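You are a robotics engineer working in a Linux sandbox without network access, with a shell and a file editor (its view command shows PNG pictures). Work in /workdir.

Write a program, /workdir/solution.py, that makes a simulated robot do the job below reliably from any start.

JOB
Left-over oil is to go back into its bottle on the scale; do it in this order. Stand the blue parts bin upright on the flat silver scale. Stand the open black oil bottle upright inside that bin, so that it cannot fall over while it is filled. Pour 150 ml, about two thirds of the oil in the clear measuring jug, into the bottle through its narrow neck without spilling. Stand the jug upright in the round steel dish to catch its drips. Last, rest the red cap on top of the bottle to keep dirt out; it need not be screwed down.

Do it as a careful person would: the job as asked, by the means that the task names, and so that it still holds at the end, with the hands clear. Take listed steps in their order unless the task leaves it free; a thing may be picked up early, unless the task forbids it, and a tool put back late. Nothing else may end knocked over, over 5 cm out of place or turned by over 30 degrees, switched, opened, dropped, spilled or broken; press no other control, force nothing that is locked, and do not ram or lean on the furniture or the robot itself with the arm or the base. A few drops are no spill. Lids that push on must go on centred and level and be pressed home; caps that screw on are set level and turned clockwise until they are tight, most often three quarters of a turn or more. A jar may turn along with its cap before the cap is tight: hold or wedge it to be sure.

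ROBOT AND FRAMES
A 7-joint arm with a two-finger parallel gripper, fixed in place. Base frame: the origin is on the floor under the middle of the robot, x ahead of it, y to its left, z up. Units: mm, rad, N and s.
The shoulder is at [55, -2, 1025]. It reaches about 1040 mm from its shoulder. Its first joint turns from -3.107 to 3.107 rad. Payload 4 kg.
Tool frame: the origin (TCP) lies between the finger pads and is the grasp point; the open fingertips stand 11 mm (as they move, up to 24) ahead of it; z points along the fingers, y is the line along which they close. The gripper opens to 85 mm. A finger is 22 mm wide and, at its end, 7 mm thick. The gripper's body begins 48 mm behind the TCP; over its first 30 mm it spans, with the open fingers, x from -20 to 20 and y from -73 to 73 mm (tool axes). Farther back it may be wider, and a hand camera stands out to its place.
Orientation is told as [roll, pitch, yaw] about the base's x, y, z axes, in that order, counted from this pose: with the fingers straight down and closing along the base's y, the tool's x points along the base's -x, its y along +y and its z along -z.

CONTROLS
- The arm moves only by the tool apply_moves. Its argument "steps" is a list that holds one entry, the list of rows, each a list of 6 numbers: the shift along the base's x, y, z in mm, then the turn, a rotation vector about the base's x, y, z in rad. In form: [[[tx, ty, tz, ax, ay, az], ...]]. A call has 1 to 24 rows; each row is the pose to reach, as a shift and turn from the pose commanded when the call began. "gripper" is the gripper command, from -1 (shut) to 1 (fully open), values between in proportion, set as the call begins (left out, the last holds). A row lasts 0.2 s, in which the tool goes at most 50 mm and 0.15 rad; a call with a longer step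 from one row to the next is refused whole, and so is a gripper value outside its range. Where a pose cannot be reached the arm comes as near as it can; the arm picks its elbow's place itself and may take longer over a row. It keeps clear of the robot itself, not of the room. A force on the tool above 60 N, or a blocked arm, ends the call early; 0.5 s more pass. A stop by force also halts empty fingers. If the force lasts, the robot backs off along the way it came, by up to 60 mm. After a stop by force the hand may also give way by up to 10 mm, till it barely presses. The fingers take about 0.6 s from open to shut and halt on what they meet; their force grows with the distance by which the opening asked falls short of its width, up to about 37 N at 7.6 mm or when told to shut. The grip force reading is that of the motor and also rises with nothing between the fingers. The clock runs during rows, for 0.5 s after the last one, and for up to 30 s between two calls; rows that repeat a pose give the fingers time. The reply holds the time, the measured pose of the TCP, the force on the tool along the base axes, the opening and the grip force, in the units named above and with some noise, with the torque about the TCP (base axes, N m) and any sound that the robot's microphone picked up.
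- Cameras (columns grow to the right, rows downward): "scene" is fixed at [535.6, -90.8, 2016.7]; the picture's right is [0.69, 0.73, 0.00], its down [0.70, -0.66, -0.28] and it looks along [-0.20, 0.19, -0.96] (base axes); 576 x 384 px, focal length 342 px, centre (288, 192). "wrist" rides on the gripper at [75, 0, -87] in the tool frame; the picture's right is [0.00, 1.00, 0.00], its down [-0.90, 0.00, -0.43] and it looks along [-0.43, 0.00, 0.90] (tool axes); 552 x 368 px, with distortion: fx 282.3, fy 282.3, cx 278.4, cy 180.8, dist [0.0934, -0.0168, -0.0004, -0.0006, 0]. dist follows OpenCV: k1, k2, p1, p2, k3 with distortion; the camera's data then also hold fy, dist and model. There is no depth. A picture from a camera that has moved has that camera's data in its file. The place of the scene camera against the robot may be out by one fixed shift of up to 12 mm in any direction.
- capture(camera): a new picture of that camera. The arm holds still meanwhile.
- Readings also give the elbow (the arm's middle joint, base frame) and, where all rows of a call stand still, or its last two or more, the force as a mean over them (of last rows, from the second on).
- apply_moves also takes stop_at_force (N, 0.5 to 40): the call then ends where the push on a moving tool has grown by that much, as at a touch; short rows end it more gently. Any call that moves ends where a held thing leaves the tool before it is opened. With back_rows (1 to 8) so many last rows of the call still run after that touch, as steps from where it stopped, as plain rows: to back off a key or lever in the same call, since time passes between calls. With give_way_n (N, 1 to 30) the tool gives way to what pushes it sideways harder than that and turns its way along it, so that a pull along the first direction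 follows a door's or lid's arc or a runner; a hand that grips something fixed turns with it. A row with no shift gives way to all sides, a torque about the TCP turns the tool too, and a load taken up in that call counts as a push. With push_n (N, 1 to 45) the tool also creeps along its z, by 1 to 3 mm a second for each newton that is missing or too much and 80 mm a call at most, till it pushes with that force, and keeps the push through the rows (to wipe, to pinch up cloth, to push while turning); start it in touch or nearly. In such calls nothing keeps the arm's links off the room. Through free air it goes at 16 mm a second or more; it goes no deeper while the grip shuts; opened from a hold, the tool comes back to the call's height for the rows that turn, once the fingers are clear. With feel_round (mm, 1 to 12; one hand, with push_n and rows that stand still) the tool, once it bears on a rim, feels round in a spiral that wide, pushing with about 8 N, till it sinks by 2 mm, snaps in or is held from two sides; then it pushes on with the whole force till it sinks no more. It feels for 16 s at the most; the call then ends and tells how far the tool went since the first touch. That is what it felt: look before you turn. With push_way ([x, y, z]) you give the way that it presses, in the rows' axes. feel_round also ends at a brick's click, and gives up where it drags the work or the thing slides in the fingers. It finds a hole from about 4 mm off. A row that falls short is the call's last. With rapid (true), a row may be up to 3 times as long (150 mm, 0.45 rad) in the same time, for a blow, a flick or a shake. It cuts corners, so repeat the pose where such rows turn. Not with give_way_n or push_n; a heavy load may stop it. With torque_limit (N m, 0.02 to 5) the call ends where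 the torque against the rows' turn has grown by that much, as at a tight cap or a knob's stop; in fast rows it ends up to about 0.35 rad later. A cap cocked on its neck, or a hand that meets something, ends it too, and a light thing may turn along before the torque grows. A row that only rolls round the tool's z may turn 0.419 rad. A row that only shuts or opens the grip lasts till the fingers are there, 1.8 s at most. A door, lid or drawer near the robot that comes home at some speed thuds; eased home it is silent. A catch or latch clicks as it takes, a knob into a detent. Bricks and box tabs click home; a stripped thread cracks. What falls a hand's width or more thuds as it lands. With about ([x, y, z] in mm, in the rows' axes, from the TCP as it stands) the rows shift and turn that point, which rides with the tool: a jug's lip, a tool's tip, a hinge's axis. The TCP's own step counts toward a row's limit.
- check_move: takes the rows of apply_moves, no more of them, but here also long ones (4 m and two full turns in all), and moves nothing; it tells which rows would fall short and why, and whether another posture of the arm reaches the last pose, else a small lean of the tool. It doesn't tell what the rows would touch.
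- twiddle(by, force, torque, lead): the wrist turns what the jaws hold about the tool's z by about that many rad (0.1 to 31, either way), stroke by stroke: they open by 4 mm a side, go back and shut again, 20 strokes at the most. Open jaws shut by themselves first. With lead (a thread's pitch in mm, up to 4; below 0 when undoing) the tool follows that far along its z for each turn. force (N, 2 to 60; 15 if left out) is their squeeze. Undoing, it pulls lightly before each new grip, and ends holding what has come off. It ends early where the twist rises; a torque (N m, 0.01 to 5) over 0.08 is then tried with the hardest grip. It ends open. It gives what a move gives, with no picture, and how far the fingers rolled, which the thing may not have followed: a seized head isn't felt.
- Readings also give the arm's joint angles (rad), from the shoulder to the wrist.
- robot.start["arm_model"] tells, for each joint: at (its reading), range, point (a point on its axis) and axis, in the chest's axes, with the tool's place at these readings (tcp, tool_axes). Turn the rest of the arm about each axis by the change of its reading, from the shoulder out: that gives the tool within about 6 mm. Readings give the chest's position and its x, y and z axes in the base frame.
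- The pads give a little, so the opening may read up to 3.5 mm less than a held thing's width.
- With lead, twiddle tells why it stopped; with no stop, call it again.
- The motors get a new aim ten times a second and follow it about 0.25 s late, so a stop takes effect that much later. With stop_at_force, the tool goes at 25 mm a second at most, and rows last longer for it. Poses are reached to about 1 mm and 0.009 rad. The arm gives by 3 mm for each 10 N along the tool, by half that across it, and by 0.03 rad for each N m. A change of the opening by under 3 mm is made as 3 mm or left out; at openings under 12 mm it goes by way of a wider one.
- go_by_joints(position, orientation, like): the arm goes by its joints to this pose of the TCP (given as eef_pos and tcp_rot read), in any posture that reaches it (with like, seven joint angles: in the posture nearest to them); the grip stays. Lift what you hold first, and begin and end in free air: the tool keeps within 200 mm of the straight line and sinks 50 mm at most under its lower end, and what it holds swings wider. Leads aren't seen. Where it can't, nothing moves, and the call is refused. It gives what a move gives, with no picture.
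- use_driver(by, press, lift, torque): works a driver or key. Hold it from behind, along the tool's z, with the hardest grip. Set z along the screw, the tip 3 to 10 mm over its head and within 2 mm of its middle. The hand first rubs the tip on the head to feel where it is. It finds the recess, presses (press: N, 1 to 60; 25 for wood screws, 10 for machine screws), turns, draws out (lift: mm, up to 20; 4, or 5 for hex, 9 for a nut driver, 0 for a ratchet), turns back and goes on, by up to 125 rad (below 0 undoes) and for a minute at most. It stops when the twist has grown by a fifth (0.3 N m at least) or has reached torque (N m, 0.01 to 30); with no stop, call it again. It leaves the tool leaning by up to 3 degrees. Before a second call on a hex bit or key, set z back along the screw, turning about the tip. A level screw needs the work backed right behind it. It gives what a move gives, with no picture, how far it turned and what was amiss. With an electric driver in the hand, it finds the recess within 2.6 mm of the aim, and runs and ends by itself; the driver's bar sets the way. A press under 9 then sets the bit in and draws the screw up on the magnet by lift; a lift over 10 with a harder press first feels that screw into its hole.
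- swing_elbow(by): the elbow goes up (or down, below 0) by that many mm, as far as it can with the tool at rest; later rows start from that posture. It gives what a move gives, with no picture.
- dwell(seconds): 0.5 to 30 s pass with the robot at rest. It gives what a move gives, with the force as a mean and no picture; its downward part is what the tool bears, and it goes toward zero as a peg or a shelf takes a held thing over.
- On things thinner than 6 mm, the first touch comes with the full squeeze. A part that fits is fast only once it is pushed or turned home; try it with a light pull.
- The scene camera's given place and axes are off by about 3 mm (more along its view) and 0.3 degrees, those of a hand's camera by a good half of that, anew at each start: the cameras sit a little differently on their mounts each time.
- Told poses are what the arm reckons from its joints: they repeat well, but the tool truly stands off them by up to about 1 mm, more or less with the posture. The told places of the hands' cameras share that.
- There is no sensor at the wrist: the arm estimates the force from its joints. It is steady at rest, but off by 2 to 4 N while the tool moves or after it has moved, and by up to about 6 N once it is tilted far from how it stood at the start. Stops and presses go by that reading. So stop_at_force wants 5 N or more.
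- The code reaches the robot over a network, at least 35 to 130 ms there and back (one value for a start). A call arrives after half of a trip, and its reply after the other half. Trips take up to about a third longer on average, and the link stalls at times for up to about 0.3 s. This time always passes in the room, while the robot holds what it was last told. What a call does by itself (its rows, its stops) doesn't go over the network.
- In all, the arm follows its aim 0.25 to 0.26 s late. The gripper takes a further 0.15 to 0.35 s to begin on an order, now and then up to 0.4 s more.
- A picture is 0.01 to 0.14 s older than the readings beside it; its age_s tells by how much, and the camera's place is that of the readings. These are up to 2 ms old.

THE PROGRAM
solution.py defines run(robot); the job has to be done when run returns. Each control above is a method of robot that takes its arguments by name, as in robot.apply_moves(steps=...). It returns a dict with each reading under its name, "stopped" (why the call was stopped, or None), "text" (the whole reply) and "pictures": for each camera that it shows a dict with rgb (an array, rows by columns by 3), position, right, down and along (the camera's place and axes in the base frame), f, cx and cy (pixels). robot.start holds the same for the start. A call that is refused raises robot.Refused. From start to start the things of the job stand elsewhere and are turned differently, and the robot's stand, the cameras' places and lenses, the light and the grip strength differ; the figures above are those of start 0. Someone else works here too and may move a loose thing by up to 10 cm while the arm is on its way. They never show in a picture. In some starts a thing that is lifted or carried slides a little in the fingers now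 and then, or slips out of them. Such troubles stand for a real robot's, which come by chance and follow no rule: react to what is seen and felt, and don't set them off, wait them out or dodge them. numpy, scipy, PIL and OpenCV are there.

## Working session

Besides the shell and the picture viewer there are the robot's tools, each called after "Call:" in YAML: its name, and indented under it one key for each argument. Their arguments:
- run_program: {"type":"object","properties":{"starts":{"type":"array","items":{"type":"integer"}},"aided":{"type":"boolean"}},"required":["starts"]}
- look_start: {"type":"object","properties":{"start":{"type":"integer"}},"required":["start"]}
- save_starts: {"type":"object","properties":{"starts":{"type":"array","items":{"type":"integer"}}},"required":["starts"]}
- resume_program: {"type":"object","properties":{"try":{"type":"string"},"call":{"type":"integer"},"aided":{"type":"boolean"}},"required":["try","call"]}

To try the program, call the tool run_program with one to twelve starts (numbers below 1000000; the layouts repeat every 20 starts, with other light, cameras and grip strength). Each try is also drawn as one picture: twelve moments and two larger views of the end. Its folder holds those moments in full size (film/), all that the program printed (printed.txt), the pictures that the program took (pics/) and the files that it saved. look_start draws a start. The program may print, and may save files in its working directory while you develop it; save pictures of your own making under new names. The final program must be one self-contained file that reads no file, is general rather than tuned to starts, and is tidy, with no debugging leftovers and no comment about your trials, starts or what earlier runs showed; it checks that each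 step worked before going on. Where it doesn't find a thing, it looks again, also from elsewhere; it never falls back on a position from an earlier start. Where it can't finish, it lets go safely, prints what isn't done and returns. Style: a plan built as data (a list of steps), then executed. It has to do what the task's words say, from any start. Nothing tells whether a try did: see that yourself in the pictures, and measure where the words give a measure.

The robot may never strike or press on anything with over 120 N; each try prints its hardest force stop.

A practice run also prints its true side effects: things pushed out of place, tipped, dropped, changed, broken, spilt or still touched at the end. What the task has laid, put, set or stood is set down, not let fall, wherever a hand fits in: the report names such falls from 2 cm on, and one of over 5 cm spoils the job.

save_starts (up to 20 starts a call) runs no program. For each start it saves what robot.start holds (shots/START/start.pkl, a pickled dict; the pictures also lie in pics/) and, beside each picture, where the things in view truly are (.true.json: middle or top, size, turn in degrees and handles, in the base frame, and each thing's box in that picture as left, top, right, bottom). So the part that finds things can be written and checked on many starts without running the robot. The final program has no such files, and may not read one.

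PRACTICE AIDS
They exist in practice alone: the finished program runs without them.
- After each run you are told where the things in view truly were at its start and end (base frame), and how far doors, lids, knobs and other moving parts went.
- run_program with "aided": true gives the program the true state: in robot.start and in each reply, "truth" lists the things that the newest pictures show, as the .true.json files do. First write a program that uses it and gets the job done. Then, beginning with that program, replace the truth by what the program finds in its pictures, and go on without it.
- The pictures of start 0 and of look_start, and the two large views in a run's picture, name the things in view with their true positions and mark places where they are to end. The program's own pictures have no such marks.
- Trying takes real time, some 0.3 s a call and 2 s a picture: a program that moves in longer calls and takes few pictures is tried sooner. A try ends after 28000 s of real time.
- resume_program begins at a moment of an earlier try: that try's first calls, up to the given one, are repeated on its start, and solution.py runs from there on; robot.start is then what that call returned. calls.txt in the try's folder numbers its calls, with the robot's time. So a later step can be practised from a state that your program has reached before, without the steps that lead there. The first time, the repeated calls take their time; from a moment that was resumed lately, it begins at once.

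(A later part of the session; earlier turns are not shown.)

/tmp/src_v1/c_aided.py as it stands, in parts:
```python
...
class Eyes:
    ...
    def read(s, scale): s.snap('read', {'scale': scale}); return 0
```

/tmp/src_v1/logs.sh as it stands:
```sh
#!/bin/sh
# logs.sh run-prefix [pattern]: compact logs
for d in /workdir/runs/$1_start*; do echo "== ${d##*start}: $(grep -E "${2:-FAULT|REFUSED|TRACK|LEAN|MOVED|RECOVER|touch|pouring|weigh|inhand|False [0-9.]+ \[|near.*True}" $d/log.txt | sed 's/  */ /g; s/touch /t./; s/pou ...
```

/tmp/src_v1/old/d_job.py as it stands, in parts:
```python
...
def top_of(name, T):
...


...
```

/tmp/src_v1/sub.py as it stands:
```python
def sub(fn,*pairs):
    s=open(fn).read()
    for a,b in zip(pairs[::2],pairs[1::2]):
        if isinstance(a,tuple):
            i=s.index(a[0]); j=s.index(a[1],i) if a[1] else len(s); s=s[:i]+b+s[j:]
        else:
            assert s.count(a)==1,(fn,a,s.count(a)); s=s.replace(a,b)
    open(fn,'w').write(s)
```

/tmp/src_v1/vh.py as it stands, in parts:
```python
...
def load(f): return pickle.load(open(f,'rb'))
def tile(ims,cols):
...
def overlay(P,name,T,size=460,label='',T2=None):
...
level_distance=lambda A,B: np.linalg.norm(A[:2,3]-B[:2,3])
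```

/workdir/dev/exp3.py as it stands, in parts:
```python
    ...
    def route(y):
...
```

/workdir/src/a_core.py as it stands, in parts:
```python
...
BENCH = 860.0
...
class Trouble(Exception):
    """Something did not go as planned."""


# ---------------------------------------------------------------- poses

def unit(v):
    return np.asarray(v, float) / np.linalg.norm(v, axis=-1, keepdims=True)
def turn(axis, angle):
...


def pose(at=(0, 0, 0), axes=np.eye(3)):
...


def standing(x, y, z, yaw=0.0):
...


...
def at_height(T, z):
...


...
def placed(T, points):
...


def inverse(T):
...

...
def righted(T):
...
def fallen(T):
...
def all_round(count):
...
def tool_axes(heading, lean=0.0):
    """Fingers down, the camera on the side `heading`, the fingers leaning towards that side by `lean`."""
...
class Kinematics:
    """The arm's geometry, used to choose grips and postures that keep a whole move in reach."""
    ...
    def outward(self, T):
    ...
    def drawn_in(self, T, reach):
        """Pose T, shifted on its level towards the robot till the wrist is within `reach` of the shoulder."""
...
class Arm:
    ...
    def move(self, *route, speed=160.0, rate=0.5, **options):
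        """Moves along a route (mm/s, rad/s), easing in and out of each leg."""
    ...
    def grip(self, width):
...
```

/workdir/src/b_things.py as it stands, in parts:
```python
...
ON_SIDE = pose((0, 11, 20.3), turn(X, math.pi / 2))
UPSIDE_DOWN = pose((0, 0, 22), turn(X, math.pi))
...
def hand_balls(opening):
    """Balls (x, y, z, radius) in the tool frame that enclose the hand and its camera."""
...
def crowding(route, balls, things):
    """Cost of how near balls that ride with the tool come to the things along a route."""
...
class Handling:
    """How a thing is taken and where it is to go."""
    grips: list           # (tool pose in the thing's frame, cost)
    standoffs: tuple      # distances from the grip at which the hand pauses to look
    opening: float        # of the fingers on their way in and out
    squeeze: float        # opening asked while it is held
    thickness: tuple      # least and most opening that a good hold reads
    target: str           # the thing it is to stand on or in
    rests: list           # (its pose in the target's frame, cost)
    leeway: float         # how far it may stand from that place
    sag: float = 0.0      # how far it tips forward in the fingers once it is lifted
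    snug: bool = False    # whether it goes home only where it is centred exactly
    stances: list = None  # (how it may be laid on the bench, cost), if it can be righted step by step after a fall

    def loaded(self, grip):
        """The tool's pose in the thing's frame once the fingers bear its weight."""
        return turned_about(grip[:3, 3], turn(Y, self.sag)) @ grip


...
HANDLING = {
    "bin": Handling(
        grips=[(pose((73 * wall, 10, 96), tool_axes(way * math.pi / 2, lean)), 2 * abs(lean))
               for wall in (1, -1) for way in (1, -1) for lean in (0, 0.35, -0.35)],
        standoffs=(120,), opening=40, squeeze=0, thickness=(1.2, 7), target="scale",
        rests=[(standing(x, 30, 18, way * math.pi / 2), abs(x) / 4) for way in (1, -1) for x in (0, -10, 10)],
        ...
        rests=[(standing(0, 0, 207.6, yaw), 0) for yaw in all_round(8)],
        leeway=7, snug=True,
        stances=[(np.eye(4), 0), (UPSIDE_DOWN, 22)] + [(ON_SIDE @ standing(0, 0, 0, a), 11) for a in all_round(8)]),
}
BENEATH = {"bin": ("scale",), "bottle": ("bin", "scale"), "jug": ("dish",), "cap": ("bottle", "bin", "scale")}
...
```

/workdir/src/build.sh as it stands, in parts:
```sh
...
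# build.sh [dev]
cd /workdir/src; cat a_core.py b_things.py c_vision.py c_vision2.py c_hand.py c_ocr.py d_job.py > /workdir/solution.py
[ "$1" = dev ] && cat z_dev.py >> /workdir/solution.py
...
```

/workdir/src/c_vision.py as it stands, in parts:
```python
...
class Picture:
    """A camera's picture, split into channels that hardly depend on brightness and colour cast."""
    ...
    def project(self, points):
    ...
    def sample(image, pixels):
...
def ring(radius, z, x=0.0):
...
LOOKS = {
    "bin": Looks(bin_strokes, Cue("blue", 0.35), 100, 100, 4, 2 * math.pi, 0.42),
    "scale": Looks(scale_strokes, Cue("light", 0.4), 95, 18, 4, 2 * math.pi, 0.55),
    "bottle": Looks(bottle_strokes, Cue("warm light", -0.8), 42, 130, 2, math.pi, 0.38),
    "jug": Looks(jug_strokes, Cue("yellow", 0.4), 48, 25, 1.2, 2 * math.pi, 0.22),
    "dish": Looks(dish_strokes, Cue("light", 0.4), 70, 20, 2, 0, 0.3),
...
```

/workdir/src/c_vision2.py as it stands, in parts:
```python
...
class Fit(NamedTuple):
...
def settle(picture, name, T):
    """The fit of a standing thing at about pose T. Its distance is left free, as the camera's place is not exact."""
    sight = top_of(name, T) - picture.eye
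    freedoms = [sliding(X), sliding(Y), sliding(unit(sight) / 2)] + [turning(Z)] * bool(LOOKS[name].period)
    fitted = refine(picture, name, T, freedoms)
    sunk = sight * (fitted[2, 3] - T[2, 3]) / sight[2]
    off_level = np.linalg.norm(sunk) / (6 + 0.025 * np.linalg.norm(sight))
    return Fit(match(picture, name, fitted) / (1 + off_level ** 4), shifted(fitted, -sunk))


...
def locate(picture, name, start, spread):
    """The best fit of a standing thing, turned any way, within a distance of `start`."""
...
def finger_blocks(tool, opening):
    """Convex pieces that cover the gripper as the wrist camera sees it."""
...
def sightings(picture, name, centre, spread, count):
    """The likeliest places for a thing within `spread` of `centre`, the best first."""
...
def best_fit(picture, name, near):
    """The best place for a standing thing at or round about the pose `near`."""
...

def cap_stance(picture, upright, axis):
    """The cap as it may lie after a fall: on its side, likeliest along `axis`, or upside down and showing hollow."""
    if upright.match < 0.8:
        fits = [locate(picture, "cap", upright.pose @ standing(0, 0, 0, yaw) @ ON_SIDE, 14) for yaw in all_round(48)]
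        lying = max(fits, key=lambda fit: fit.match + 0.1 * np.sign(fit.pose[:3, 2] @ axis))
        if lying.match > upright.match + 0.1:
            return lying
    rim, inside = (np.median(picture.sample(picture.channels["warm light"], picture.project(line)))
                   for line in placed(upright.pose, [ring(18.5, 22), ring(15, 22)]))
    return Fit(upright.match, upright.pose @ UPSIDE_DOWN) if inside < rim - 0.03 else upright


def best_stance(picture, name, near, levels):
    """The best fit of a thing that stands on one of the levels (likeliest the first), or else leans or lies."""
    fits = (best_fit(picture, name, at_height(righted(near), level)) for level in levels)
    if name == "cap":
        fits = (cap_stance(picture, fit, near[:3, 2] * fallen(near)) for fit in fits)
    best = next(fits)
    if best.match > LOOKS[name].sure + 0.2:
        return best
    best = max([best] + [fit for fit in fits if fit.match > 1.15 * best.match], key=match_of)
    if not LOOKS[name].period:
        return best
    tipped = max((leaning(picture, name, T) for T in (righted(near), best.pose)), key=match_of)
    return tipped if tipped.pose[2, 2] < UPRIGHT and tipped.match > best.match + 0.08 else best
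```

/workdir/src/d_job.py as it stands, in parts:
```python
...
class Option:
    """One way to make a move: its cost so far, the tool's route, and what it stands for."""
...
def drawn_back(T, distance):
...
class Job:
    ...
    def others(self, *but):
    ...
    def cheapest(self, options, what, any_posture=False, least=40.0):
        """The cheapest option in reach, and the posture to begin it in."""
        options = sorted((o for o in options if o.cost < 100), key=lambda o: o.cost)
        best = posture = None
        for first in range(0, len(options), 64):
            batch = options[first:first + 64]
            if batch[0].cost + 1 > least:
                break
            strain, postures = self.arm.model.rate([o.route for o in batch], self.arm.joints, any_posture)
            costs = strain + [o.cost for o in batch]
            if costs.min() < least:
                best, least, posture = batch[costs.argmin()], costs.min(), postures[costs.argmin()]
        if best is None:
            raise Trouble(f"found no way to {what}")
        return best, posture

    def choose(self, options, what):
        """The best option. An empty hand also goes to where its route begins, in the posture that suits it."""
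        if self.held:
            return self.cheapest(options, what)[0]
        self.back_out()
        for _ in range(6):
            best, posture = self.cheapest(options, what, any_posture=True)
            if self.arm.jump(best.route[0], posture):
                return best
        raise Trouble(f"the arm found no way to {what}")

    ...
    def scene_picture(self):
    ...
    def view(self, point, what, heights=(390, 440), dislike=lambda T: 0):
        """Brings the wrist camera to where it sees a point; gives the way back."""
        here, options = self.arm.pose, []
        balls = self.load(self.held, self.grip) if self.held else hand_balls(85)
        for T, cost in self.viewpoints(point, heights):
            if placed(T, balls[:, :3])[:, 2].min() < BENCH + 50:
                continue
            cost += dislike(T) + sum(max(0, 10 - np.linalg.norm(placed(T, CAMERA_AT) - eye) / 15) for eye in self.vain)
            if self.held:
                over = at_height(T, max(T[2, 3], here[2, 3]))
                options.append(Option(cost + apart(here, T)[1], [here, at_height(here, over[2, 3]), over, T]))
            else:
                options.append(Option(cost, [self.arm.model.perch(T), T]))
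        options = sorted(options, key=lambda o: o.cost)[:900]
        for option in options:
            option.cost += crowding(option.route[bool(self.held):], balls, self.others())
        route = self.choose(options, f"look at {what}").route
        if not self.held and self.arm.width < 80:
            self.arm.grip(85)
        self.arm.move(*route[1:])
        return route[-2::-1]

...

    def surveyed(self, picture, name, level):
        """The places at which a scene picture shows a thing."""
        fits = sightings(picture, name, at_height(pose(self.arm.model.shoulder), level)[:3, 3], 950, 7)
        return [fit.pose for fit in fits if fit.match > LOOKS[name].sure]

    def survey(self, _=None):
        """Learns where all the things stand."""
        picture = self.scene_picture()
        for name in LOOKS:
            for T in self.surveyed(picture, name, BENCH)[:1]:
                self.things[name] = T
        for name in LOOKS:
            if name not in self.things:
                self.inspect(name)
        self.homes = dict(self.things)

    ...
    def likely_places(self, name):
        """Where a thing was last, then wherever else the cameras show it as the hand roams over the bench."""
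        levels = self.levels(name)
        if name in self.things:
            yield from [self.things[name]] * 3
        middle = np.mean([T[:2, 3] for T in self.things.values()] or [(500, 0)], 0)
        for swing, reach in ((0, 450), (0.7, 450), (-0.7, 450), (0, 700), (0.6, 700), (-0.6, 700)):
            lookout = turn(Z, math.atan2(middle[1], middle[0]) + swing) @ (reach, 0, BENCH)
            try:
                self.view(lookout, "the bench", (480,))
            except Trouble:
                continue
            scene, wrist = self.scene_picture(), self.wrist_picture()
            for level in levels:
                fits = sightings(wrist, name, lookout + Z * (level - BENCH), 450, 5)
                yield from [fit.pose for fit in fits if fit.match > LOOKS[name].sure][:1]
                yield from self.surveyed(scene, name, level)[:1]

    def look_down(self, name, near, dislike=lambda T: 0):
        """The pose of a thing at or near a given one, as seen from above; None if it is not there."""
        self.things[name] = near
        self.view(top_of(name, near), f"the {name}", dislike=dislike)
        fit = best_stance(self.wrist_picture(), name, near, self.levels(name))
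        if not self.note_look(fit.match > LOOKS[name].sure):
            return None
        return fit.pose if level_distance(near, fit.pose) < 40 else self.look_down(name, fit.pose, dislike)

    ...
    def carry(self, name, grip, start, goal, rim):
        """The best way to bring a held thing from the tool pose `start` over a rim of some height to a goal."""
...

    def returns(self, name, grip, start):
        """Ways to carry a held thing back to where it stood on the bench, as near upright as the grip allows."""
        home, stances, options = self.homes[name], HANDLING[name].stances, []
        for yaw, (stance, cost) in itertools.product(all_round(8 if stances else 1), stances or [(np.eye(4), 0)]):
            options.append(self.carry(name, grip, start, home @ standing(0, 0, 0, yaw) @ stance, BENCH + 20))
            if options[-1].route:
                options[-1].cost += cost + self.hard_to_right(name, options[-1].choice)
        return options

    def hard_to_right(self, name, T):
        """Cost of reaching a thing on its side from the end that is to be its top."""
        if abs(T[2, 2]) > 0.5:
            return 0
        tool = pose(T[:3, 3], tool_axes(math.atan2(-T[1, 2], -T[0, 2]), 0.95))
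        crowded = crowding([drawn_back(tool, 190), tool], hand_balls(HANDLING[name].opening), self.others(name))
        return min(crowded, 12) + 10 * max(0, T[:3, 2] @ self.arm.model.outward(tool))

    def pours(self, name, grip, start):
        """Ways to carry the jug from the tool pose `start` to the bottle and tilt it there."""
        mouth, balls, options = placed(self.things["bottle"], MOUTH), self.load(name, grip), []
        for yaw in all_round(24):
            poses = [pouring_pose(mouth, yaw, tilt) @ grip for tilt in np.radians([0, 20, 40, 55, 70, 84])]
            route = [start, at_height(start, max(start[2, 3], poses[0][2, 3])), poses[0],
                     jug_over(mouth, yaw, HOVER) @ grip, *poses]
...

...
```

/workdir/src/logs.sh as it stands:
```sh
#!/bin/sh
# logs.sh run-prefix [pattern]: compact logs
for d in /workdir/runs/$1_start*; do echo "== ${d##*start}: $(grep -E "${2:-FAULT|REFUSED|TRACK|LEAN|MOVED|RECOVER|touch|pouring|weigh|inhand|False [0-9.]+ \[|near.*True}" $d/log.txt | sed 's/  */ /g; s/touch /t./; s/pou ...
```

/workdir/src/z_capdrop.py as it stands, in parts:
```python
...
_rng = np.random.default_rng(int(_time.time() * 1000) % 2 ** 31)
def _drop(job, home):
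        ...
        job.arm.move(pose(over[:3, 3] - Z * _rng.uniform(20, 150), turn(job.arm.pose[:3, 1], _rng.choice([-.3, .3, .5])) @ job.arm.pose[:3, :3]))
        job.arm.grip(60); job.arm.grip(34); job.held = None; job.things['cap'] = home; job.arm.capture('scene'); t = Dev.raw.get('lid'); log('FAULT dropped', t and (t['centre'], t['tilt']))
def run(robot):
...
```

Call:
run_program:
  starts: [200,207,117]
  aided: true

```text
start 200: the program ran to its end; ended at 1242 s after 648 calls; force stops 0; side effects: none; picture: runs/038_start200/film.png
truly, at the start (base frame, mm): parts bin middle [141.0, 453.0, 922.0], turned -45.0 degrees; kitchen scale pan top [310.0, 324.0, 878.0], turned -45.0 degrees; motor oil bottle middle [396.0, 141.0, 971.0], turned -45.0 degrees; tub top [141.0, 453.0, 864.0], turned -45.0 degrees; measuring jug middle [562.0, 46.0, 932.0], turned -45.0 degrees; dish top [686.0, -106.0, 874.0], turned -45.0 degrees; lid middle [516.0, 233.0, 871.0], turned -45.0 degrees; kitchen scale tare button middle [275.0, 211.0, 879.0], slid to -0.0 (shut 0.0, open 2.0); steel parts dish middle [686.0, -106.0, 881.0], turned -45.0 degrees; kitchen scale middle [297.0, 311.0, 869.0], turned -45.0 degrees
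truly, at the end (base frame, mm): parts bin middle [312.0, 339.0, 940.0], turned -135.0 degrees; motor oil bottle middle [312.0, 339.0, 993.0], turned -46.0 degrees; measuring jug middle [694.0, -117.0, 946.0], turned -58.0 degrees; dish top [686.0, -106.0, 874.0], turned -45.0 degrees; lid middle [313.0, 340.0, 1100.0], turned 46.0 degrees; kitchen scale middle [297.0, 311.0, 869.0], turned -45.0 degrees; kitchen scale tare button middle [275.0, 211.0, 879.0], slid to -0.0 (shut 0.0, open 2.0); worn shaft seal middle [517.0, 564.0, 912.0], turned -45.0 degrees; pump impeller middle [517.0, 564.0, 904.0], turned -45.0 degrees; shaft seal box lid middle [626.0, 555.0, 992.0], turned to -0.0 degrees (shut 0.0, open 150.0); shaft seal box middle [628.0, 557.0, 967.0], turned -54.0 degrees
truly, parts that move: kitchen scale tare button slides from 0 (shut) to 2 (open) mm: -0 at the start, -0 to -0 on the way, -0 at the end; shaft seal box lid turns from 0 (shut) to 150 (open) degrees: -0 at the start, -0 to -0 on the way, -0 at the end; bearing box lid turns from 0 (shut) to 150 (open) degrees: -0 at the start, -0 to -0 on the way, -0 at the end; repair kit box lid turns from 0 (shut) to 150 (open) degrees: -0 at the start, -0 to -0 on the way, -0 at the end; front puller jaw turns from -6 (shut) to 28 (open) degrees: -0.3 at the start, -0.3 to -0.3 on the way, -0.3 at the end; puller spindle slides from -60 (shut) to 2 (open) mm: 0 at the start, 0 to 0 on the way, 0 at the end; ratchet lever turns from -25 (shut) to 25 (open) degrees: -25 at the start, -25 to -25 on the way, -25 at the end
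Could not yet rest the cap on the bottle: the cap has fallen over.
Could not yet rest the cap on the bottle: the cap does not seem to be where it was.
Could not yet rest the cap on the bottle: the cap does not seem to be where it was.
Could not yet rest the cap on the bottle: the cap has fallen over.
Could not yet rest the cap on the bottle: the cap does not seem to be where it was.

start 207: the program ran to its end; ended at 352 s after 157 calls; force stops 0; side effects: shelf motor oil/cap is still touched; picture: runs/038_start207/film.png
truly, at the start (base frame, mm): parts bin middle [177.0, 559.0, 922.0], turned -45.0 degrees; kitchen scale pan top [345.0, 430.0, 878.0], turned -45.0 degrees; motor oil bottle middle [431.0, 247.0, 971.0], turned -45.0 degrees; tub top [177.0, 559.0, 864.0], turned -45.0 degrees; measuring jug middle [597.0, 152.0, 932.0], turned -45.0 degrees; dish top [721.0, 0.0, 874.0], turned -45.0 degrees; lid middle [552.0, 339.0, 871.0], turned -45.0 degrees; kitchen scale tare button middle [310.0, 317.0, 879.0], slid to -0.0 (shut 0.0, open 2.0); steel parts dish middle [721.0, 0.0, 881.0], turned -45.0 degrees
truly, at the end (base frame, mm): parts bin middle [347.0, 448.0, 940.0], turned -135.0 degrees; motor oil bottle middle [348.0, 449.0, 993.0], turned -46.0 degrees; measuring jug middle [726.0, -12.0, 946.0], turned -79.0 degrees; dish top [721.0, 0.0, 874.0], turned -45.0 degrees; lid middle [552.0, 336.0, 1148.0], turned -44.0 degrees; long brass screw middle [770.0, 365.0, 863.0], turned -121.0 degrees; kitchen scale tare button middle [310.0, 317.0, 879.0], slid to -0.0 (shut 0.0, open 2.0); kitchen scale middle [332.0, 417.0, 869.0], turned -45.0 degrees; flange nut middle [776.0, 357.0, 863.0], turned -45.0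 degrees; chrome cap nut middle [789.0, 353.0, 868.0], turned -35.0 degrees; earth lug middle [802.0, 346.0, 866.0], turned -30.0 degrees; yellow zinc screw middle [770.0, 474.0, 864.0], turned 15.0 degrees; pump seal plate middle [829.0, 271.0, 894.0], turned -60.0 degrees; socket extension bar middle [782.0, 466.0, 866.0], turned -86.0 degrees; worn shaft seal middle [552.0, 670.0, 912.0], turned -45.0 degrees; pump impeller middle [552.0, 670.0, 904.0], turned -45.0 degrees
truly, parts that move: kitchen scale tare button slides from 0 (shut) to 2 (open) mm: -0 at the start, -0 to -0 on the way, -0 at the end; front puller jaw turns from -6 (shut) to 28 (open) degrees: -0.3 at the start, -0.3 to -0.3 on the way, -0.3 at the end; puller spindle slides from -60 (shut) to 2 (open) mm: 0 at the start, 0 to 0 on the way, 0 at the end; ratchet lever turns from -25 (shut) to 25 (open) degrees: -25 at the start, -25 to -25 on the way, -25 at the end
drop failed the arm fell short of a pose
drop failed the arm fell short of a pose
drop failed the arm fell short of a pose
drop failed the arm fell short of a pose

start 117: the program ran to its end; ended at 337 s after 156 calls; force stops 0; side effects: shelf motor oil/cap is still touched; picture: runs/038_start117/film.png
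truly, at the start (base frame, mm): parts bin middle [570.0, 170.0, 922.0], turned -90.0 degrees; kitchen scale pan top [598.0, -40.0, 878.0], turned -90.0 degrees; motor oil bottle middle [530.0, -230.0, 971.0], turned -90.0 degrees; tub top [570.0, 170.0, 864.0], turned -90.0 degrees; measuring jug middle [580.0, -415.0, 932.0], turned -90.0 degrees; dish top [560.0, -610.0, 874.0], turned -90.0 degrees; lid middle [680.0, -250.0, 871.0], turned -90.0 degrees; kitchen scale middle [580.0, -40.0, 869.0], turned -90.0 degrees; kitchen scale tare button middle [494.0, -95.0, 879.0], slid to -0.0 (shut 0.0, open 2.0); long nut driver middle [675.0, 326.0, 871.0], turned -90.0 degrees
truly, at the end (base frame, mm): parts bin middle [610.0, -30.0, 940.0], turned 180.0 degrees; motor oil bottle middle [611.0, -30.0, 993.0], turned -91.0 degrees; measuring jug middle [555.0, -622.0, 946.0], turned -120.0 degrees; dish top [560.0, -610.0, 874.0], turned -90.0 degrees; lid middle [668.0, -254.0, 1154.0], turned -90.0 degrees; kitchen scale tare button middle [494.0, -95.0, 879.0], slid to -0.0 (shut 0.0, open 2.0); kitchen scale middle [580.0, -40.0, 869.0], turned -90.0 degrees; long brass screw middle [853.0, -386.0, 863.0], turned -166.0 degrees; flange nut middle [851.0, -396.0, 863.0], turned -90.0 degrees; bearing box lid middle [979.0, -172.0, 957.0], turned to -0.0 degrees (shut 0.0, open 150.0); chrome cap nut middle [857.0, -408.0, 868.0], turned -80.0 degrees; plastic wrapper middle [986.0, -179.0, 957.0], its own corners [[964.0, -139.0, 957.0], [962.0, -218.0, 952.0], [1008.0, -220.0, 952.0], [1010.0, -140.0, 957.0]], 100% lying open; earth lug middle [862.0, -423.0, 866.0], turned -75.0 degrees; repair kit box lid middle [981.0, -139.0, 940.0], turned to -0.0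 degrees (shut 0.0, open 150.0); pump seal plate middle [828.0, -495.0, 894.0], turned -105.0 degrees; shaft seal box middle [988.0, -100.0, 967.0], turned -99.0 degrees
truly, parts that move: kitchen scale tare button slides from 0 (shut) to 2 (open) mm: -0 at the start, -0 to -0 on the way, -0 at the end; repair kit box lid turns from 0 (shut) to 150 (open) degrees: -0 at the start, -0 to -0 on the way, -0 at the end; bearing box lid turns from 0 (shut) to 150 (open) degrees: -0 at the start, -0 to -0 on the way, -0 at the end; front puller jaw turns from -6 (shut) to 28 (open) degrees: -0.3 at the start, -0.3 to -0.3 on the way, -0.3 at the end; upper puller jaw turns from -6 (shut) to 28 (open) degrees: 21 at the start, 21 to 21 on the way, 21 at the end; puller spindle slides from -60 (shut) to 2 (open) mm: 0 at the start, 0 to 0 on the way, 0 at the end; puller screw turns from -14400 (shut) to 480 (open) degrees: -0 at the start, -0 to -0 on the way, -0 at the end; ratchet lever turns from -25 (shut) to 25 (open) degrees: -25 at the start, -25 to -25 on the way, -25 at the end
drop failed the arm fell short of a pose
drop failed the arm fell short of a pose
drop failed the arm fell short of a pose
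drop failed the arm fell short of a pose
```

```bash
cd /workdir/src; ./logs.sh 038 'FAULT|touch cap|False' | sed 's/FAULT //g'
```

```text
== 117: sees [0. 0. 1.] 0.94 0;
== 200: sees [0. 0. 1.] 0.97 0;dropped ([530.0, 356.0, 871.0], 180);sees [0. -0. -1.] 0.93 180;sees [0. -0. -1.] 0.95 180;sees [0. -0. -1.] 0.93 180;t.cap 0.0;sees [-0. -0. -1.] 0.96 180;sees [0. -0. -1.] 0.97 180;t.cap -0.1;sees [0. -0. -1.] 0.96 180;t.cap -0.4;sees [0. -1. 0.] 0.66 90;t.cap -0.4;sees [0. 0. 1.] 0.97 0;t.cap 0.3;result True ([312.0, 339.0, 1100.0], 0);sees [0. 0. 1.] 0.98 0;dropped ([531.0, 294.0, 871.0], 0);sees [0. 0. 1.] 0.96 0;t.cap 0.4;result True ([311.0, 338.0, 1100.0], 0);sees [0. 0. 1.] 0.99 0;dropped ([444.0, 102.0, 871.0], 180);sees [0. -0. -1.] 0.98 180;sees [0. -0. -1.] 0.98 180;sees [0. -0. -1.] 0.98 180;t.cap -1.0;sees [-0. -1. 0.] 0.66 90;t.cap -0.1;sees [0. 0. 1.] 0.97 0;t.cap -0.7;result True ([312.0, 339.0, 1100.0], 0);sees [0. 0. 1.] 0.98 0;dropped ([497.0, 207.0, 871.0], 0);sees [0. 0. 1.] 0.97 0;t.cap 0.6;result True ([313.0, 340.0, 1100.0], 0);
== 207: sees [0. 0. 1.] 0.92 0;
```

```bash
cd /workdir/src; export OMP_NUM_THREADS=1; cat > x26.py <<'E'
exec(open('/workdir/src/vh.py').read())
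ims=[]
for f in sorted(glob.glob('/workdir/runs/038_start200/p*_near_cap.pkl'),key=lambda f:int(f.split('/p')[-1].split('_')[0])):
    d=load(f); T=d['scene']['cap']
    if not fallen(T): continue
    P=Picture(d['pic'],finger_blocks(d['pose'],d['width'])); r=locate(P,'cap',T,12); lab=f"{f.split('/p')[-1][:3]} {r.match:.2f} {level_distance(r.pose,T):.0f} z{T[2,2]:.0f} l{d['pose'][2,2]:.2f}"; ims.append(overlay(P,'cap',T,200,lab,r.pose))
cv2.imwrite('/tmp/m.png',tile(ims,7))
E
python3 x26.py
```

```text
(no output)
```

View /tmp/m.png

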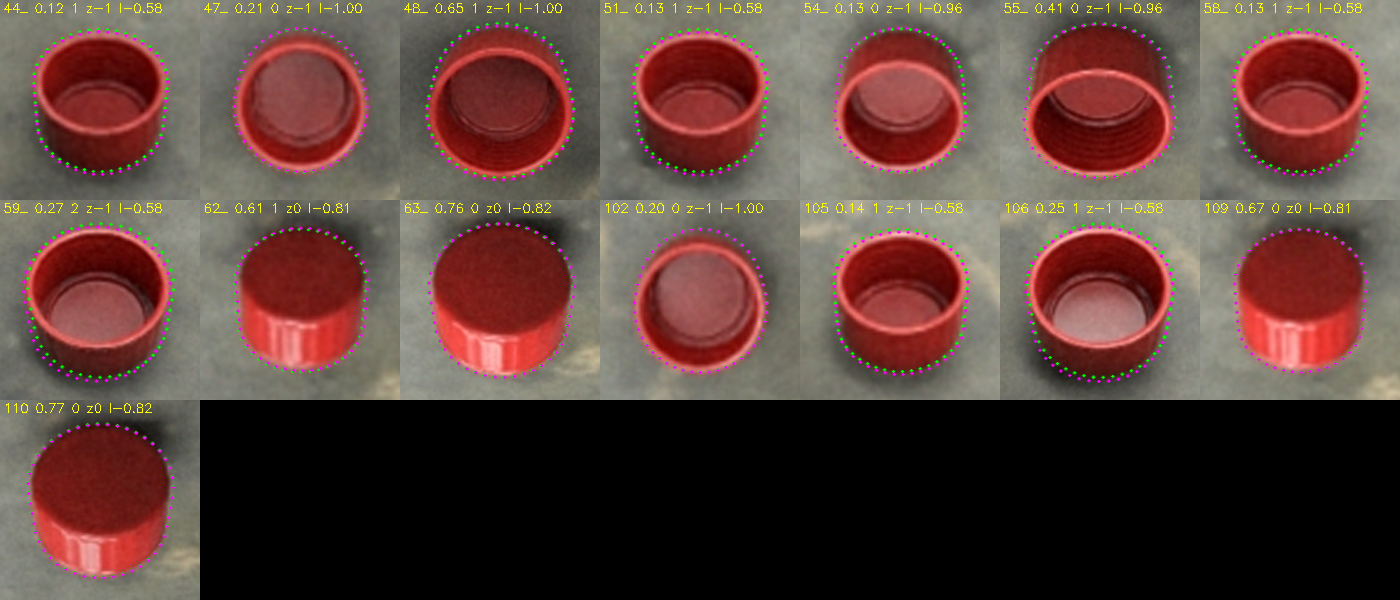

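```bash
cd /workdir/src; export OMP_NUM_THREADS=1; python3 - <<'E'
from sub import sub
sub('c_vision2.py','(6 + 0.025 * np.linalg.norm(sight))','(6 + max(0.025, 1.05 / LOOKS[name].radius) * np.linalg.norm(sight))')
sub('b_things.py',
'''        leeway=7, snug=True,
        stances=[(np.eye(4), 0), (UPSIDE_DOWN, 22)] + [(ON_SIDE @ standing(0, 0, 0, a), 11) for a in all_round(8)]),''',
'''        leeway=7, snug=True,
        stances=tuple(standing(0, 0, 0, yaw) @ stance for yaw in all_round(8)
                      for stance in [pose(), UPSIDE_DOWN, *(ON_SIDE @ standing(0, 0, 0, a) for a in all_round(8))])),''',
'''    stances: list = None  # (how it may be laid on the bench, cost), if it can be righted step by step after a fall
''','''    stances: tuple = (pose(),)    # how it may be laid back on the bench, as moves from where it stood
''')
sub('d_job.py',
('    def returns','    def pours'),'''    def returns(self, name, grip, start):
        """Ways to carry a held thing back to where it stood on the bench, as near upright as the grip allows."""
        ways = [self.carry(name, grip, start, self.homes[name] @ stance, BENCH + 20) for stance in HANDLING[name].stances]
        upright = (start @ inverse(grip))[2, 2]
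        return [Option(way.cost + 20 * (upright - way.choice[2, 2]) + self.hard_to_right(name, way.choice),
                       way.route, way.choice) for way in ways if way.route]

    def hard_to_right(self, name, T):
        """Cost of reaching a thing on its side from the end that is to be its top."""
        if abs(T[2, 2]) > 0.5:
            return 0
        tool = pose(T[:3, 3], tool_axes(math.atan2(-T[1, 2], -T[0, 2]), 0.95))
        crowded = crowding([drawn_back(tool, 190), tool], hand_balls(HANDLING[name].opening), self.others(name))
        return min(crowded, 10) + 6 * max(0, T[:3, 2] @ self.arm.model.outward(tool))

''',
'''        ways = [self.carry(name, grip, start, self.homes[name] @ stance, BENCH + 20) for stance in HANDLING[name].stances]
        upright = (start @ inverse(grip))[2, 2]
''','''        home, upright = self.homes[name], (start @ inverse(grip))[2, 2]
        ways = [self.carry(name, grip, start, home @ stance, BENCH + 20) for stance in HANDLING[name].stances]
''')
sub('z_capdrop.py',("        over = at_height","        job.arm.grip(60)"),'''        job.arm.move(*job.choose(job.returns('cap', job.grip, job.arm.pose), 'x').route[1:-1]); job.arm.move(job.arm.model.drawn_in(at_height(job.arm.pose, BENCH + _rng.uniform(120, 280)), 700))
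        try: job.arm.move(pose(job.arm.pose[:3, 3], turn(job.arm.pose[:3, 1], _rng.uniform(-.5, .5)) @ job.arm.pose[:3, :3]))
        except Trouble: pass
''')
E
./build.sh dev; cat z_capdrop.py >> ../solution.py; python3 x26.py; awk 'length>120' a_core.py b_things.py c_vision.py c_vision2.py c_hand.py c_ocr.py d_job.py
```

```text
1686 /workdir/solution.py
```

Call:
run_program:
  starts: [207,117,203]
  aided: true

```text
start 207: the program ran to its end; ended at 1452 s after 718 calls; force stops 0; side effects: none; picture: runs/039_start207/film.png
truly, at the start (base frame, mm): parts bin middle [177.0, 559.0, 922.0], turned -45.0 degrees; kitchen scale pan top [345.0, 430.0, 878.0], turned -45.0 degrees; motor oil bottle middle [431.0, 247.0, 971.0], turned -45.0 degrees; tub top [177.0, 559.0, 864.0], turned -45.0 degrees; measuring jug middle [597.0, 152.0, 932.0], turned -45.0 degrees; dish top [721.0, 0.0, 874.0], turned -45.0 degrees; lid middle [552.0, 339.0, 871.0], turned -45.0 degrees; kitchen scale tare button middle [310.0, 317.0, 879.0], slid to -0.0 (shut 0.0, open 2.0); steel parts dish middle [721.0, 0.0, 881.0], turned -45.0 degrees
truly, at the end (base frame, mm): parts bin middle [347.0, 448.0, 940.0], turned -135.0 degrees; motor oil bottle middle [346.0, 449.0, 993.0], turned -46.0 degrees; measuring jug middle [727.0, -13.0, 946.0], turned -79.0 degrees; dish top [721.0, 0.0, 874.0], turned -45.0 degrees; lid middle [346.0, 449.0, 1100.0], turned -7.0 degrees; kitchen scale middle [332.0, 417.0, 869.0], turned -45.0 degrees; kitchen scale tare button middle [310.0, 317.0, 879.0], slid to -0.0 (shut 0.0, open 2.0); worn shaft seal middle [552.0, 670.0, 912.0], turned -45.0 degrees; pump impeller middle [552.0, 670.0, 904.0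], turned -45.0 degrees
truly, parts that move: kitchen scale tare button slides from 0 (shut) to 2 (open) mm: -0 at the start, -0 to -0 on the way, -0 at the end; front puller jaw turns from -6 (shut) to 28 (open) degrees: -0.3 at the start, -0.3 to -0.3 on the way, -0.3 at the end; puller spindle slides from -60 (shut) to 2 (open) mm: 0 at the start, 0 to 0 on the way, 0 at the end; ratchet lever turns from -25 (shut) to 25 (open) degrees: -25 at the start, -25 to -25 on the way, -25 at the end; bearing box lid turns from 0 (shut) to 150 (open) degrees: -0 at the start, -0 to -0 on the way, -0 at the end; repair kit box lid turns from 0 (shut) to 150 (open) degrees: -0 at the start, -0 to -0 on the way, -0 at the end; shaft seal box lid turns from 0 (shut) to 150 (open) degrees: -0 at the start, -0 to -0 on the way, -0 at the end; upper puller jaw turns from -6 (shut) to 28 (open) degrees: 21 at the start, 21 to 21 on the way, 21 at the end
Could not yet rest the cap on the bottle: the cap has fallen over.
Could not yet rest the cap on the bottle: the cap has fallen over.
Could not yet rest the cap on the bottle: the cap has fallen over.

start 117: the program ran to its end; ended at 465 s after 242 calls; force stops 0; side effects: none; picture: runs/039_start117/film.png
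truly, at the start (base frame, mm): parts bin middle [570.0, 170.0, 922.0], turned -90.0 degrees; kitchen scale pan top [598.0, -40.0, 878.0], turned -90.0 degrees; motor oil bottle middle [530.0, -230.0, 971.0], turned -90.0 degrees; tub top [570.0, 170.0, 864.0], turned -90.0 degrees; measuring jug middle [580.0, -415.0, 932.0], turned -90.0 degrees; dish top [560.0, -610.0, 874.0], turned -90.0 degrees; lid middle [680.0, -250.0, 871.0], turned -90.0 degrees; kitchen scale middle [580.0, -40.0, 869.0], turned -90.0 degrees; kitchen scale tare button middle [494.0, -95.0, 879.0], slid to -0.0 (shut 0.0, open 2.0); long nut driver middle [675.0, 326.0, 871.0], turned -90.0 degrees
truly, at the end (base frame, mm): parts bin middle [611.0, -30.0, 940.0], turned 180.0 degrees; motor oil bottle middle [612.0, -31.0, 993.0], turned -90.0 degrees; measuring jug middle [555.0, -621.0, 946.0], turned -120.0 degrees; dish top [560.0, -610.0, 874.0], turned -90.0 degrees; lid middle [539.0, -515.0, 880.0], turned 73.0 degrees; kitchen scale middle [580.0, -40.0, 869.0], turned -90.0 degrees; kitchen scale tare button middle [494.0, -95.0, 879.0], slid to -0.0 (shut 0.0, open 2.0); worn shaft seal middle [914.0, -16.0, 912.0], turned -90.0 degrees; pump impeller middle [914.0, -16.0, 904.0], turned -90.0 degrees
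truly, parts that move: kitchen scale tare button slides from 0 (shut) to 2 (open) mm: -0 at the start, -0 to -0 on the way, -0 at the end; repair kit box lid turns from 0 (shut) to 150 (open) degrees: -0 at the start, -0 to -0 on the way, -0 at the end; bearing box lid turns from 0 (shut) to 150 (open) degrees: -0 at the start, -0 to -0 on the way, -0 at the end; front puller jaw turns from -6 (shut) to 28 (open) degrees: -0.3 at the start, -0.3 to -0.3 on the way, -0.3 at the end; upper puller jaw turns from -6 (shut) to 28 (open) degrees: 21 at the start, 21 to 21 on the way, 21 at the end; puller spindle slides from -60 (shut) to 2 (open) mm: 0 at the start, 0 to 0 on the way, 0 at the end; puller screw turns from -14400 (shut) to 480 (open) degrees: -0 at the start, -0 to -0 on the way, -0 at the end
Could not yet rest the cap on the bottle: the arm stopped: stopped in row 7: the held thing left the tool; the commanded pose is now the measured one.
Could not yet rest the cap on the bottle: found no way to look at the cap.
Could not yet rest the cap on the bottle: found no way to look at the cap.
Could not yet rest the cap on the bottle: found no way to look at the cap.
Could not yet rest the cap on the bottle: found no way to look at the cap.
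Could not yet rest the cap on the bottle: found no way to look at the cap.

start 203: the program ran to its end; ended at 962 s after 516 calls; force stops 0; side effects: none; picture: runs/039_start203/film.png
truly, at the start (base frame, mm): parts bin middle [106.0, 417.0, 922.0], turned -45.0 degrees; kitchen scale pan top [274.0, 288.0, 878.0], turned -45.0 degrees; motor oil bottle middle [361.0, 106.0, 971.0], turned -45.0 degrees; tub top [106.0, 417.0, 864.0], turned -45.0 degrees; measuring jug middle [527.0, 11.0, 932.0], turned -45.0 degrees; dish top [651.0, -141.0, 874.0], turned -45.0 degrees; lid middle [481.0, 198.0, 871.0], turned -45.0 degrees; steel parts dish middle [651.0, -141.0, 881.0], turned -45.0 degrees; kitchen scale middle [262.0, 276.0, 869.0], turned -45.0 degrees
truly, at the end (base frame, mm): parts bin middle [276.0, 305.0, 940.0], turned -135.0 degrees; motor oil bottle middle [274.0, 298.0, 993.0], turned -45.0 degrees; measuring jug middle [658.0, -153.0, 946.0], turned -59.0 degrees; dish top [651.0, -141.0, 874.0], turned -45.0 degrees; lid middle [274.0, 298.0, 1100.0], turned 134.0 degrees; kitchen scale middle [262.0, 276.0, 869.0], turned -45.0 degrees; kitchen scale tare button middle [240.0, 176.0, 879.0], slid to -0.0 (shut 0.0, open 2.0); worn shaft seal middle [481.0, 529.0, 912.0], turned -45.0 degrees; pump impeller middle [481.0, 529.0, 904.0], turned -45.0 degrees; shaft seal box lid middle [590.0, 520.0, 992.0], turned to -0.0 degrees (shut 0.0, open 150.0)
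truly, parts that move: kitchen scale tare button slides from 0 (shut) to 2 (open) mm: -0 at the start, -0 to -0 on the way, -0 at the end; shaft seal box lid turns from 0 (shut) to 150 (open) degrees: -0 at the start, -0 to -0 on the way, -0 at the end; bearing box lid turns from 0 (shut) to 150 (open) degrees: -0 at the start, -0 to -0 on the way, -0 at the end; repair kit box lid turns from 0 (shut) to 150 (open) degrees: -0 at the start, -0 to -0 on the way, -0 at the end; upper puller jaw turns from -6 (shut) to 28 (open) degrees: 21 at the start, 21 to 21 on the way, 21 at the end; front puller jaw turns from -6 (shut) to 28 (open) degrees: -0.3 at the start, -0.3 to -0.3 on the way, -0.3 at the end; puller spindle slides from -60 (shut) to 2 (open) mm: 0 at the start, 0 to 0 on the way, 0 at the end; puller screw turns from -14400 (shut) to 480 (open) degrees: -0 at the start, -0 to -0 on the way, -0 at the end
Could not yet rest the cap on the bottle: the cap has fallen over.
```

```bash
cd /workdir/src; ./logs.sh 039 'FAULT|touch cap|False' | sed 's/FAULT //g; s/\.0,/,/g; s/-0\. /0 /g; s/0\. /0 /g'
```

```text
== 117: sees [0 0 1.] 0.94 0;dropped ([607, -254, 871.0], 0);sees [0 0 1.] 0.95 0;result False ([539, -515, 880.0], 90);
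== 203: sees [0 0 1.] 0.97 0;dropped ([459, 214, 871.0], 0);sees [0 0 1.] 0.98 0;t.cap 15.4;t.cap 15.1;t.cap 15.3;t.cap 15.3;t.cap 15.1;t.cap -0.3;result True ([274, 303, 1100.0], 0);sees [0 0 1.] 0.97 0;dropped ([449, 169, 871.0], 0);sees [0 0 1.] 0.96 0;t.cap 15.0;t.cap 14.9;t.cap -0.5;result True ([273, 301, 1100.0], 0);sees [0 0 1.] 0.98 0;dropped ([581, 289, 871.0], 180);sees [0 0 -1.] 0.93 180;sees [0 0 -1.] 0.96 180;t.cap -1.1;sees [-0.7 -0.7 0 ] 0.64 90;t.cap -0.7;sees [0 0 1.] 0.96 0;t.cap 15.5;t.cap 15.6;t.cap 0.3;result True ([273, 299, 1100.0], 0);sees [0 0 1.] 0.98 0;dropped ([564, 225, 871.0], 0);sees [0 0 1.] 0.94 0;t.cap 0.1;result True ([274, 298, 1100.0], 0);
== 207: sees [0 0 1.] 0.93 0;dropped ([560, 456, 880.0], 90);sees [0 1. 0.] 0.67 90;sees [0 1. 0.] 0.66 90;t.cap -1.5;sees [0.7 -0.7 0 ] 0.62 90;t.cap -1.8;sees [0 -1. 0.] 0.68 90;t.cap -1.2;sees [0 0 1.] 0.95 0;t.cap -0.5;result True ([347, 449, 1100.0], 0);sees [0 0 1.] 0.98 0;dropped ([621, 418, 871.0], 180);sees [0 0 -1.] 0.92 180;sees [0 0 -1.] 0.91 180;t.cap -1.0;sees [0.7 0.7 0 ] 0.6 90;t.cap 0.1;sees [0 -1. 0.] 0.69 90;t.cap -0.9;sees [0 0 1.] 0.95 0;t.cap 0.2;result True ([346, 449, 1100.0], 0);sees [0 0 1.] 0.99 0;dropped ([512, 342, 871.0], 180);sees [0 0 -1.] 0.96 180;sees [0 0 -1.] 0.96 180;t.cap -0.6;sees [0.7 0.7 0 ] 0.6 90;t.cap -0.7;sees [0 -1. 0.] 0.68 90;t.cap -1.6;sees [0 0 1.] 0.94 0;t.cap 0.6;result True ([345, 449, 1100.0], 0);sees [0 0 1.] 0.98 0;dropped ([542, 332, 871.0], 0);sees [0 0 1.] 0.94 0;t.cap 0.3;result True ([346, 449, 1100.0], 0);
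```

```bash
cd /workdir/src; tail -8 ../runs/039_start117/log.txt; ls ../runs/039_start117/*.pkl | sort -t p -k2 -n | tail -3; python3 - <<'E'
import pickle,glob
fs=sorted(glob.glob('/workdir/runs/039_start117/p*.pkl'),key=lambda f:int(f.split('/p')[-1].split('_')[0]))
for f in fs[-3:]:
    d=pickle.load(open(f,'rb')); print(f[-16:],d['held'],d['scene']['cap'][:3,3].round(),d['pose'][:3,3].round())
E
tail -12 ../runs/039_start117/calls.txt | tr '\n' ';'; sed -n '/def viewpoints/,/def note_look/p' d_job.py | head -0
```

```text
pinpoint bottle [ 0.3 -0.9  0. ] -0.4
look 56 bottle True 0.52 [3.  0.5 0. ] -0.6 
look 57 bottle True 0.58 [-1.8  0.7  0. ] -0.4 
pinpoint bottle [ 0.6 -0.8  0. ] -0.6
look 59 bottle True 0.57 [-1.4  0.8  0. ] -0.4 
look 60 bottle True 0.54 [2.7 0.1 0. ] -0.6 
pinpoint bottle [ 0.4 -0.7  0. ] -0.4
FAULT result False ([539.0, -515.0, 880.0], 90)
../runs/039_start117/p58_track_s.pkl
../runs/039_start117/p59_find_bottle.pkl
../runs/039_start117/p60_find_bottle.pkl
/p58_track_s.pkl None [ 610. -114.  860.] [ 594.  -65. 1195.]
_find_bottle.pkl None [ 610. -114.  860.] [ 592.  -68. 1143.]
_find_bottle.pkl None [ 610. -114.  860.] [ 590.    6. 1142.]
231 446.6 s apply_moves;232 446.7 s capture;233 449.2 s apply_moves;234 449.2 s capture;235 450.2 s go_by_joints;236 451.4 s apply_moves;237 451.5 s capture;238 454.0 s apply_moves;239 461.4 s go_by_joints;240 462.6 s apply_moves;241 462.6 s capture;242 465.2 s apply_moves;
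```

```bash
cd /workdir/src; export OMP_NUM_THREADS=1; cat > x27.py <<'E'
exec(open('/workdir/src/vh.py').read())
np.set_printoptions(suppress=True,linewidth=200,precision=2)
K=Kinematics(load('/workdir/shots/0/start.pkl')); S=[];W=[];Fs=[]
if sys.argv[1]=='a':
  for f in sorted(glob.glob('/workdir/runs/03[789]*/p*.pkl')):
    d=load(f); tr=[t for t in d['truth'] or [] if t['name']=='lid']
    if not tr or tr[0]['tilt']!=90 or tr[0]['centre'][2]>890 or d['held']: continue
    c=np.array([*tr[0]['centre'][:2],860]); sc=f.endswith('_s.pkl'); P=Picture(d['pic'],[] if sc else finger_blocks(d['pose'],d['width']))
    fits=sightings(P,'cap',np.array([55,0,860.]) if sc else c,950 if sc else 450,7); k=[i for i,r in enumerate(fits) if np.linalg.norm(r.pose[:2,3]-c[:2])<25]
    (S if sc else W).append((round(float(fits[k[0]].match),2),k[0]) if k else None)
  print('scene',S); print('wrist',W)
else:
  for f in sorted(glob.glob('/workdir/runs/03[5789]*/p*_find_*.pkl'))[::4]:
    d=load(f)
    if f.endswith('_s.pkl') or 'cap' not in d['all']: continue
    P=Picture(d['pic'],finger_blocks(d['pose'],d['width'])); c=np.append(P.eye[:2],860)
    for r in sightings(P,'cap',c,450,4):
        cp=P.project(placed(d['all']['cap'],(0,0,11)))
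        if np.linalg.norm(P.project(r.pose[:3,3]+11*Z)-cp)>40: q=cap_stance(P,r,0*Z); Fs.append((round(float(q.match),2),round(float(r.match),2),f[14:],r.pose[:2,3].round().tolist()))
  print(len(Fs),*sorted(Fs)[::-1][:8],sep='\n')
E
python3 x27.py a & python3 x27.py b; wait
```

```text
scene [(0.4, 0), None, None, None, (0.38, 0), (0.37, 0), (0.38, 0), (0.36, 0), (0.38, 0), (0.38, 0), (0.38, 0)]
wrist [(0.13, 0), (0.15, 0), (0.2, 0), (0.2, 0), (0.16, 0), (0.16, 0), (0.19, 1), (0.2, 0), (0.17, 0), (0.16, 0), (0.2, 1), (0.2, 0), (0.17, 0), (0.17, 0), (0.19, 1), (0.2, 0), (0.18, 0), (0.16, 0), (0.64, 0), (0.35, 0), (0.21, 0), (0.2, 0), (0.63, 0), (0.33, 0), None, None, None, None, None, None, None, None, None, None, (0.19, 0), (0.19, 0), (0.65, 0), (0.24, 0), (0.2, 1), (0.2, 0), (0.17, 1), (0.15, 0), (0.2, 0), (0.2, 0), (0.85, 0), (0.36, 0), (0.34, 0), None, (0.3, 0), (0.2, 0), (0.2, 0), (0.2, 0), (0.19, 0), (0.18, 0), (0.13, 0), (0.2, 0), (0.2, 0), (0.17, 0), (0.16, 0), (0.19, 1), (0.18, 0), (0.84, 0), (0.34, 0), (0.2, 0), (0.2, 0), (0.18, 0), (0.17, 0), (0.2, 0), (0.2, 0), (0.81, 0), (0.37, 0)]
370
(0.34, 0.17, '035_start117/p72_find_cap.pkl', [707.0, 62.0])
(0.29, 0.15, '035_start109/p60_find_cap.pkl', [269.0, 451.0])
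(0.28, 0.14, '035_start205/p16_find_bottle.pkl', [201.0, 461.0])
(0.28, 0.11, '038_start207/p03_find_scale.pkl', [89.0, 430.0])
(0.27, 0.03, '039_start203/p99_find_bottle.pkl', [243.0, 283.0])
(0.26, 0.26, '039_start117/p32_find_cap.pkl', [590.0, -41.0])
(0.25, 0.14, '039_start207/p136_find_bottle.pkl', [144.0, 756.0])
(0.25, 0.11, '039_start203/p102_find_cap.pkl', [260.0, 147.0])
```

```bash
cd /workdir/src; export OMP_NUM_THREADS=1; python3 - <<'E'
from sub import sub
sub('c_vision2.py',('def cap_stance','    best = next(fits)'),'''def as_it_lies(picture, name, upright, axis=0 * Z):
    """A fit, mended for a cap that has fallen: on its side, likeliest along `axis`, or upside down and hollow."""
    if name != "cap":
        return upright
    if upright.match < 0.8:
        fits = [locate(picture, name, upright.pose @ standing(0, 0, 0, yaw) @ ON_SIDE, 14) for yaw in all_round(48)]
        lying = max(fits, key=lambda fit: fit.match + 0.1 * np.sign(fit.pose[:3, 2] @ axis))
        if lying.match > upright.match + 0.1:
            return lying
    rim, inside = (np.median(picture.sample(picture.channels["warm light"], picture.project(line)))
                   for line in placed(upright.pose, [ring(18.5, 22), ring(15, 22)]))
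    return Fit(upright.match, upright.pose @ UPSIDE_DOWN) if inside < rim - 0.03 else upright


def glimpse(picture, name, centre, spread):
    """The likeliest pose of a thing that may have fallen, within `spread` of `centre`; as a list of one or none."""
    fits = [as_it_lies(picture, name, fit) for fit in sightings(picture, name, centre, spread, 7)[:3]]
    return [fit.pose for fit in sorted(fits, key=match_of) if fit.match > 0.9 * LOOKS[name].sure][-1:]


def best_stance(picture, name, near, levels):
    """The best fit of a thing that stands on one of the levels (likeliest the first), or else leans or lies."""
    axis = near[:3, 2] * fallen(near)
    fits = (as_it_lies(picture, name, best_fit(picture, name, at_height(righted(near), z)), axis) for z in levels)
''')
sub('a_core.py','''    """Something did not go as planned."""
''','''    """Something did not go as planned."""


class NoWay(Trouble):
    """No move was found that is both clear and in reach."""
''')
sub('d_job.py','raise Trouble(f"found no way to {what}")','raise NoWay(f"found no way to {what}")','raise Trouble(f"the arm found no way to {what}")','raise NoWay(f"the arm found no way to {what}")',
('    def surveyed','        for name in LOOKS:\n            if name not in'),'''    def survey(self, _=None):
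        """Learns where all the things stand."""
        picture, centre = self.scene_picture(), np.append(self.arm.model.shoulder[:2], BENCH)
        for name in LOOKS:
            for fit in sightings(picture, name, centre, 950, 7)[:1]:
                if fit.match > LOOKS[name].sure:
                    self.things[name] = fit.pose
''',
'''            except Trouble:
                continue
            scene, wrist''','''            except NoWay:
                continue
            scene, wrist''',
('                fits = sightings(wrist','    def look_down'),'''                yield from glimpse(wrist, name, np.append(lookout[:2], level), 450)
                yield from glimpse(scene, name, np.append(self.arm.model.shoulder[:2], level), 950)

''',
'''        self.view(top_of(name, near), f"the {name}", dislike=dislike)
        fit''','''        try:
            self.view(top_of(name, near), f"the {name}", dislike=dislike)
        except NoWay:
            return None
        fit''')
E
cat > x27.py <<'E'
exec(open('/workdir/src/vh.py').read())
S=[];W=[]
for f in sorted(glob.glob('/workdir/runs/03[789]*/p*.pkl')):
    d=load(f); tr=[t for t in d['truth'] or [] if t['name']=='lid']
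    if not tr or tr[0]['tilt']!=90 or tr[0]['centre'][2]>890 or d['held'] or 'near' in f: continue
    c=np.array([*tr[0]['centre'][:2],860]); sc=f.endswith('_s.pkl'); P=Picture(d['pic'],[] if sc else finger_blocks(d['pose'],d['width']))
    if sc!=(sys.argv[1]=='a'): continue
    g=glimpse(P,'cap',np.array([55,0,860.]) if sc else c,950 if sc else 450); S.append(round(np.linalg.norm(g[0][:2,3]-c[:2])) if g else f[14:-4].replace('start','') if not sc else None)
print(S)
E
python3 x27.py a & python3 x27.py b; wait; sed -n '/def survey/,/def knows_all/p' d_job.py
```

```text
[12, None, None, None, 10, 10, 10, 10, 10, 8]
[12, 12, 12, 11, 12, 12, 12, 11, 11, 12, 12, 12, 12, 12, 12, 11, 12, 12, 12, 13, '039_117/p47_find_bottle', '039_117/p48_find_bottle', '039_117/p50_find_bottle', '039_117/p51_find_bottle', '039_117/p53_find_bottle', '039_117/p54_find_bottle', '039_117/p56_find_bottle', '039_117/p57_find_bottle', '039_117/p59_find_bottle', '039_117/p60_find_bottle', 13, 11, 10, 10, 13, 11, 10, '039_207/p39_find_bottle', 10, 11, 11, 11, 10, 12, 10, 12, 12, 10, 10, 12, 12]
    def survey(self, _=None):
        """Learns where all the things stand."""
        picture, centre = self.scene_picture(), np.append(self.arm.model.shoulder[:2], BENCH)
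        for name in LOOKS:
            for fit in sightings(picture, name, centre, 950, 7)[:1]:
                if fit.match > LOOKS[name].sure:
                    self.things[name] = fit.pose
        for name in LOOKS:
            if name not in self.things:
                self.inspect(name)
        self.homes = dict(self.things)

    def knows_all(self, _):
```

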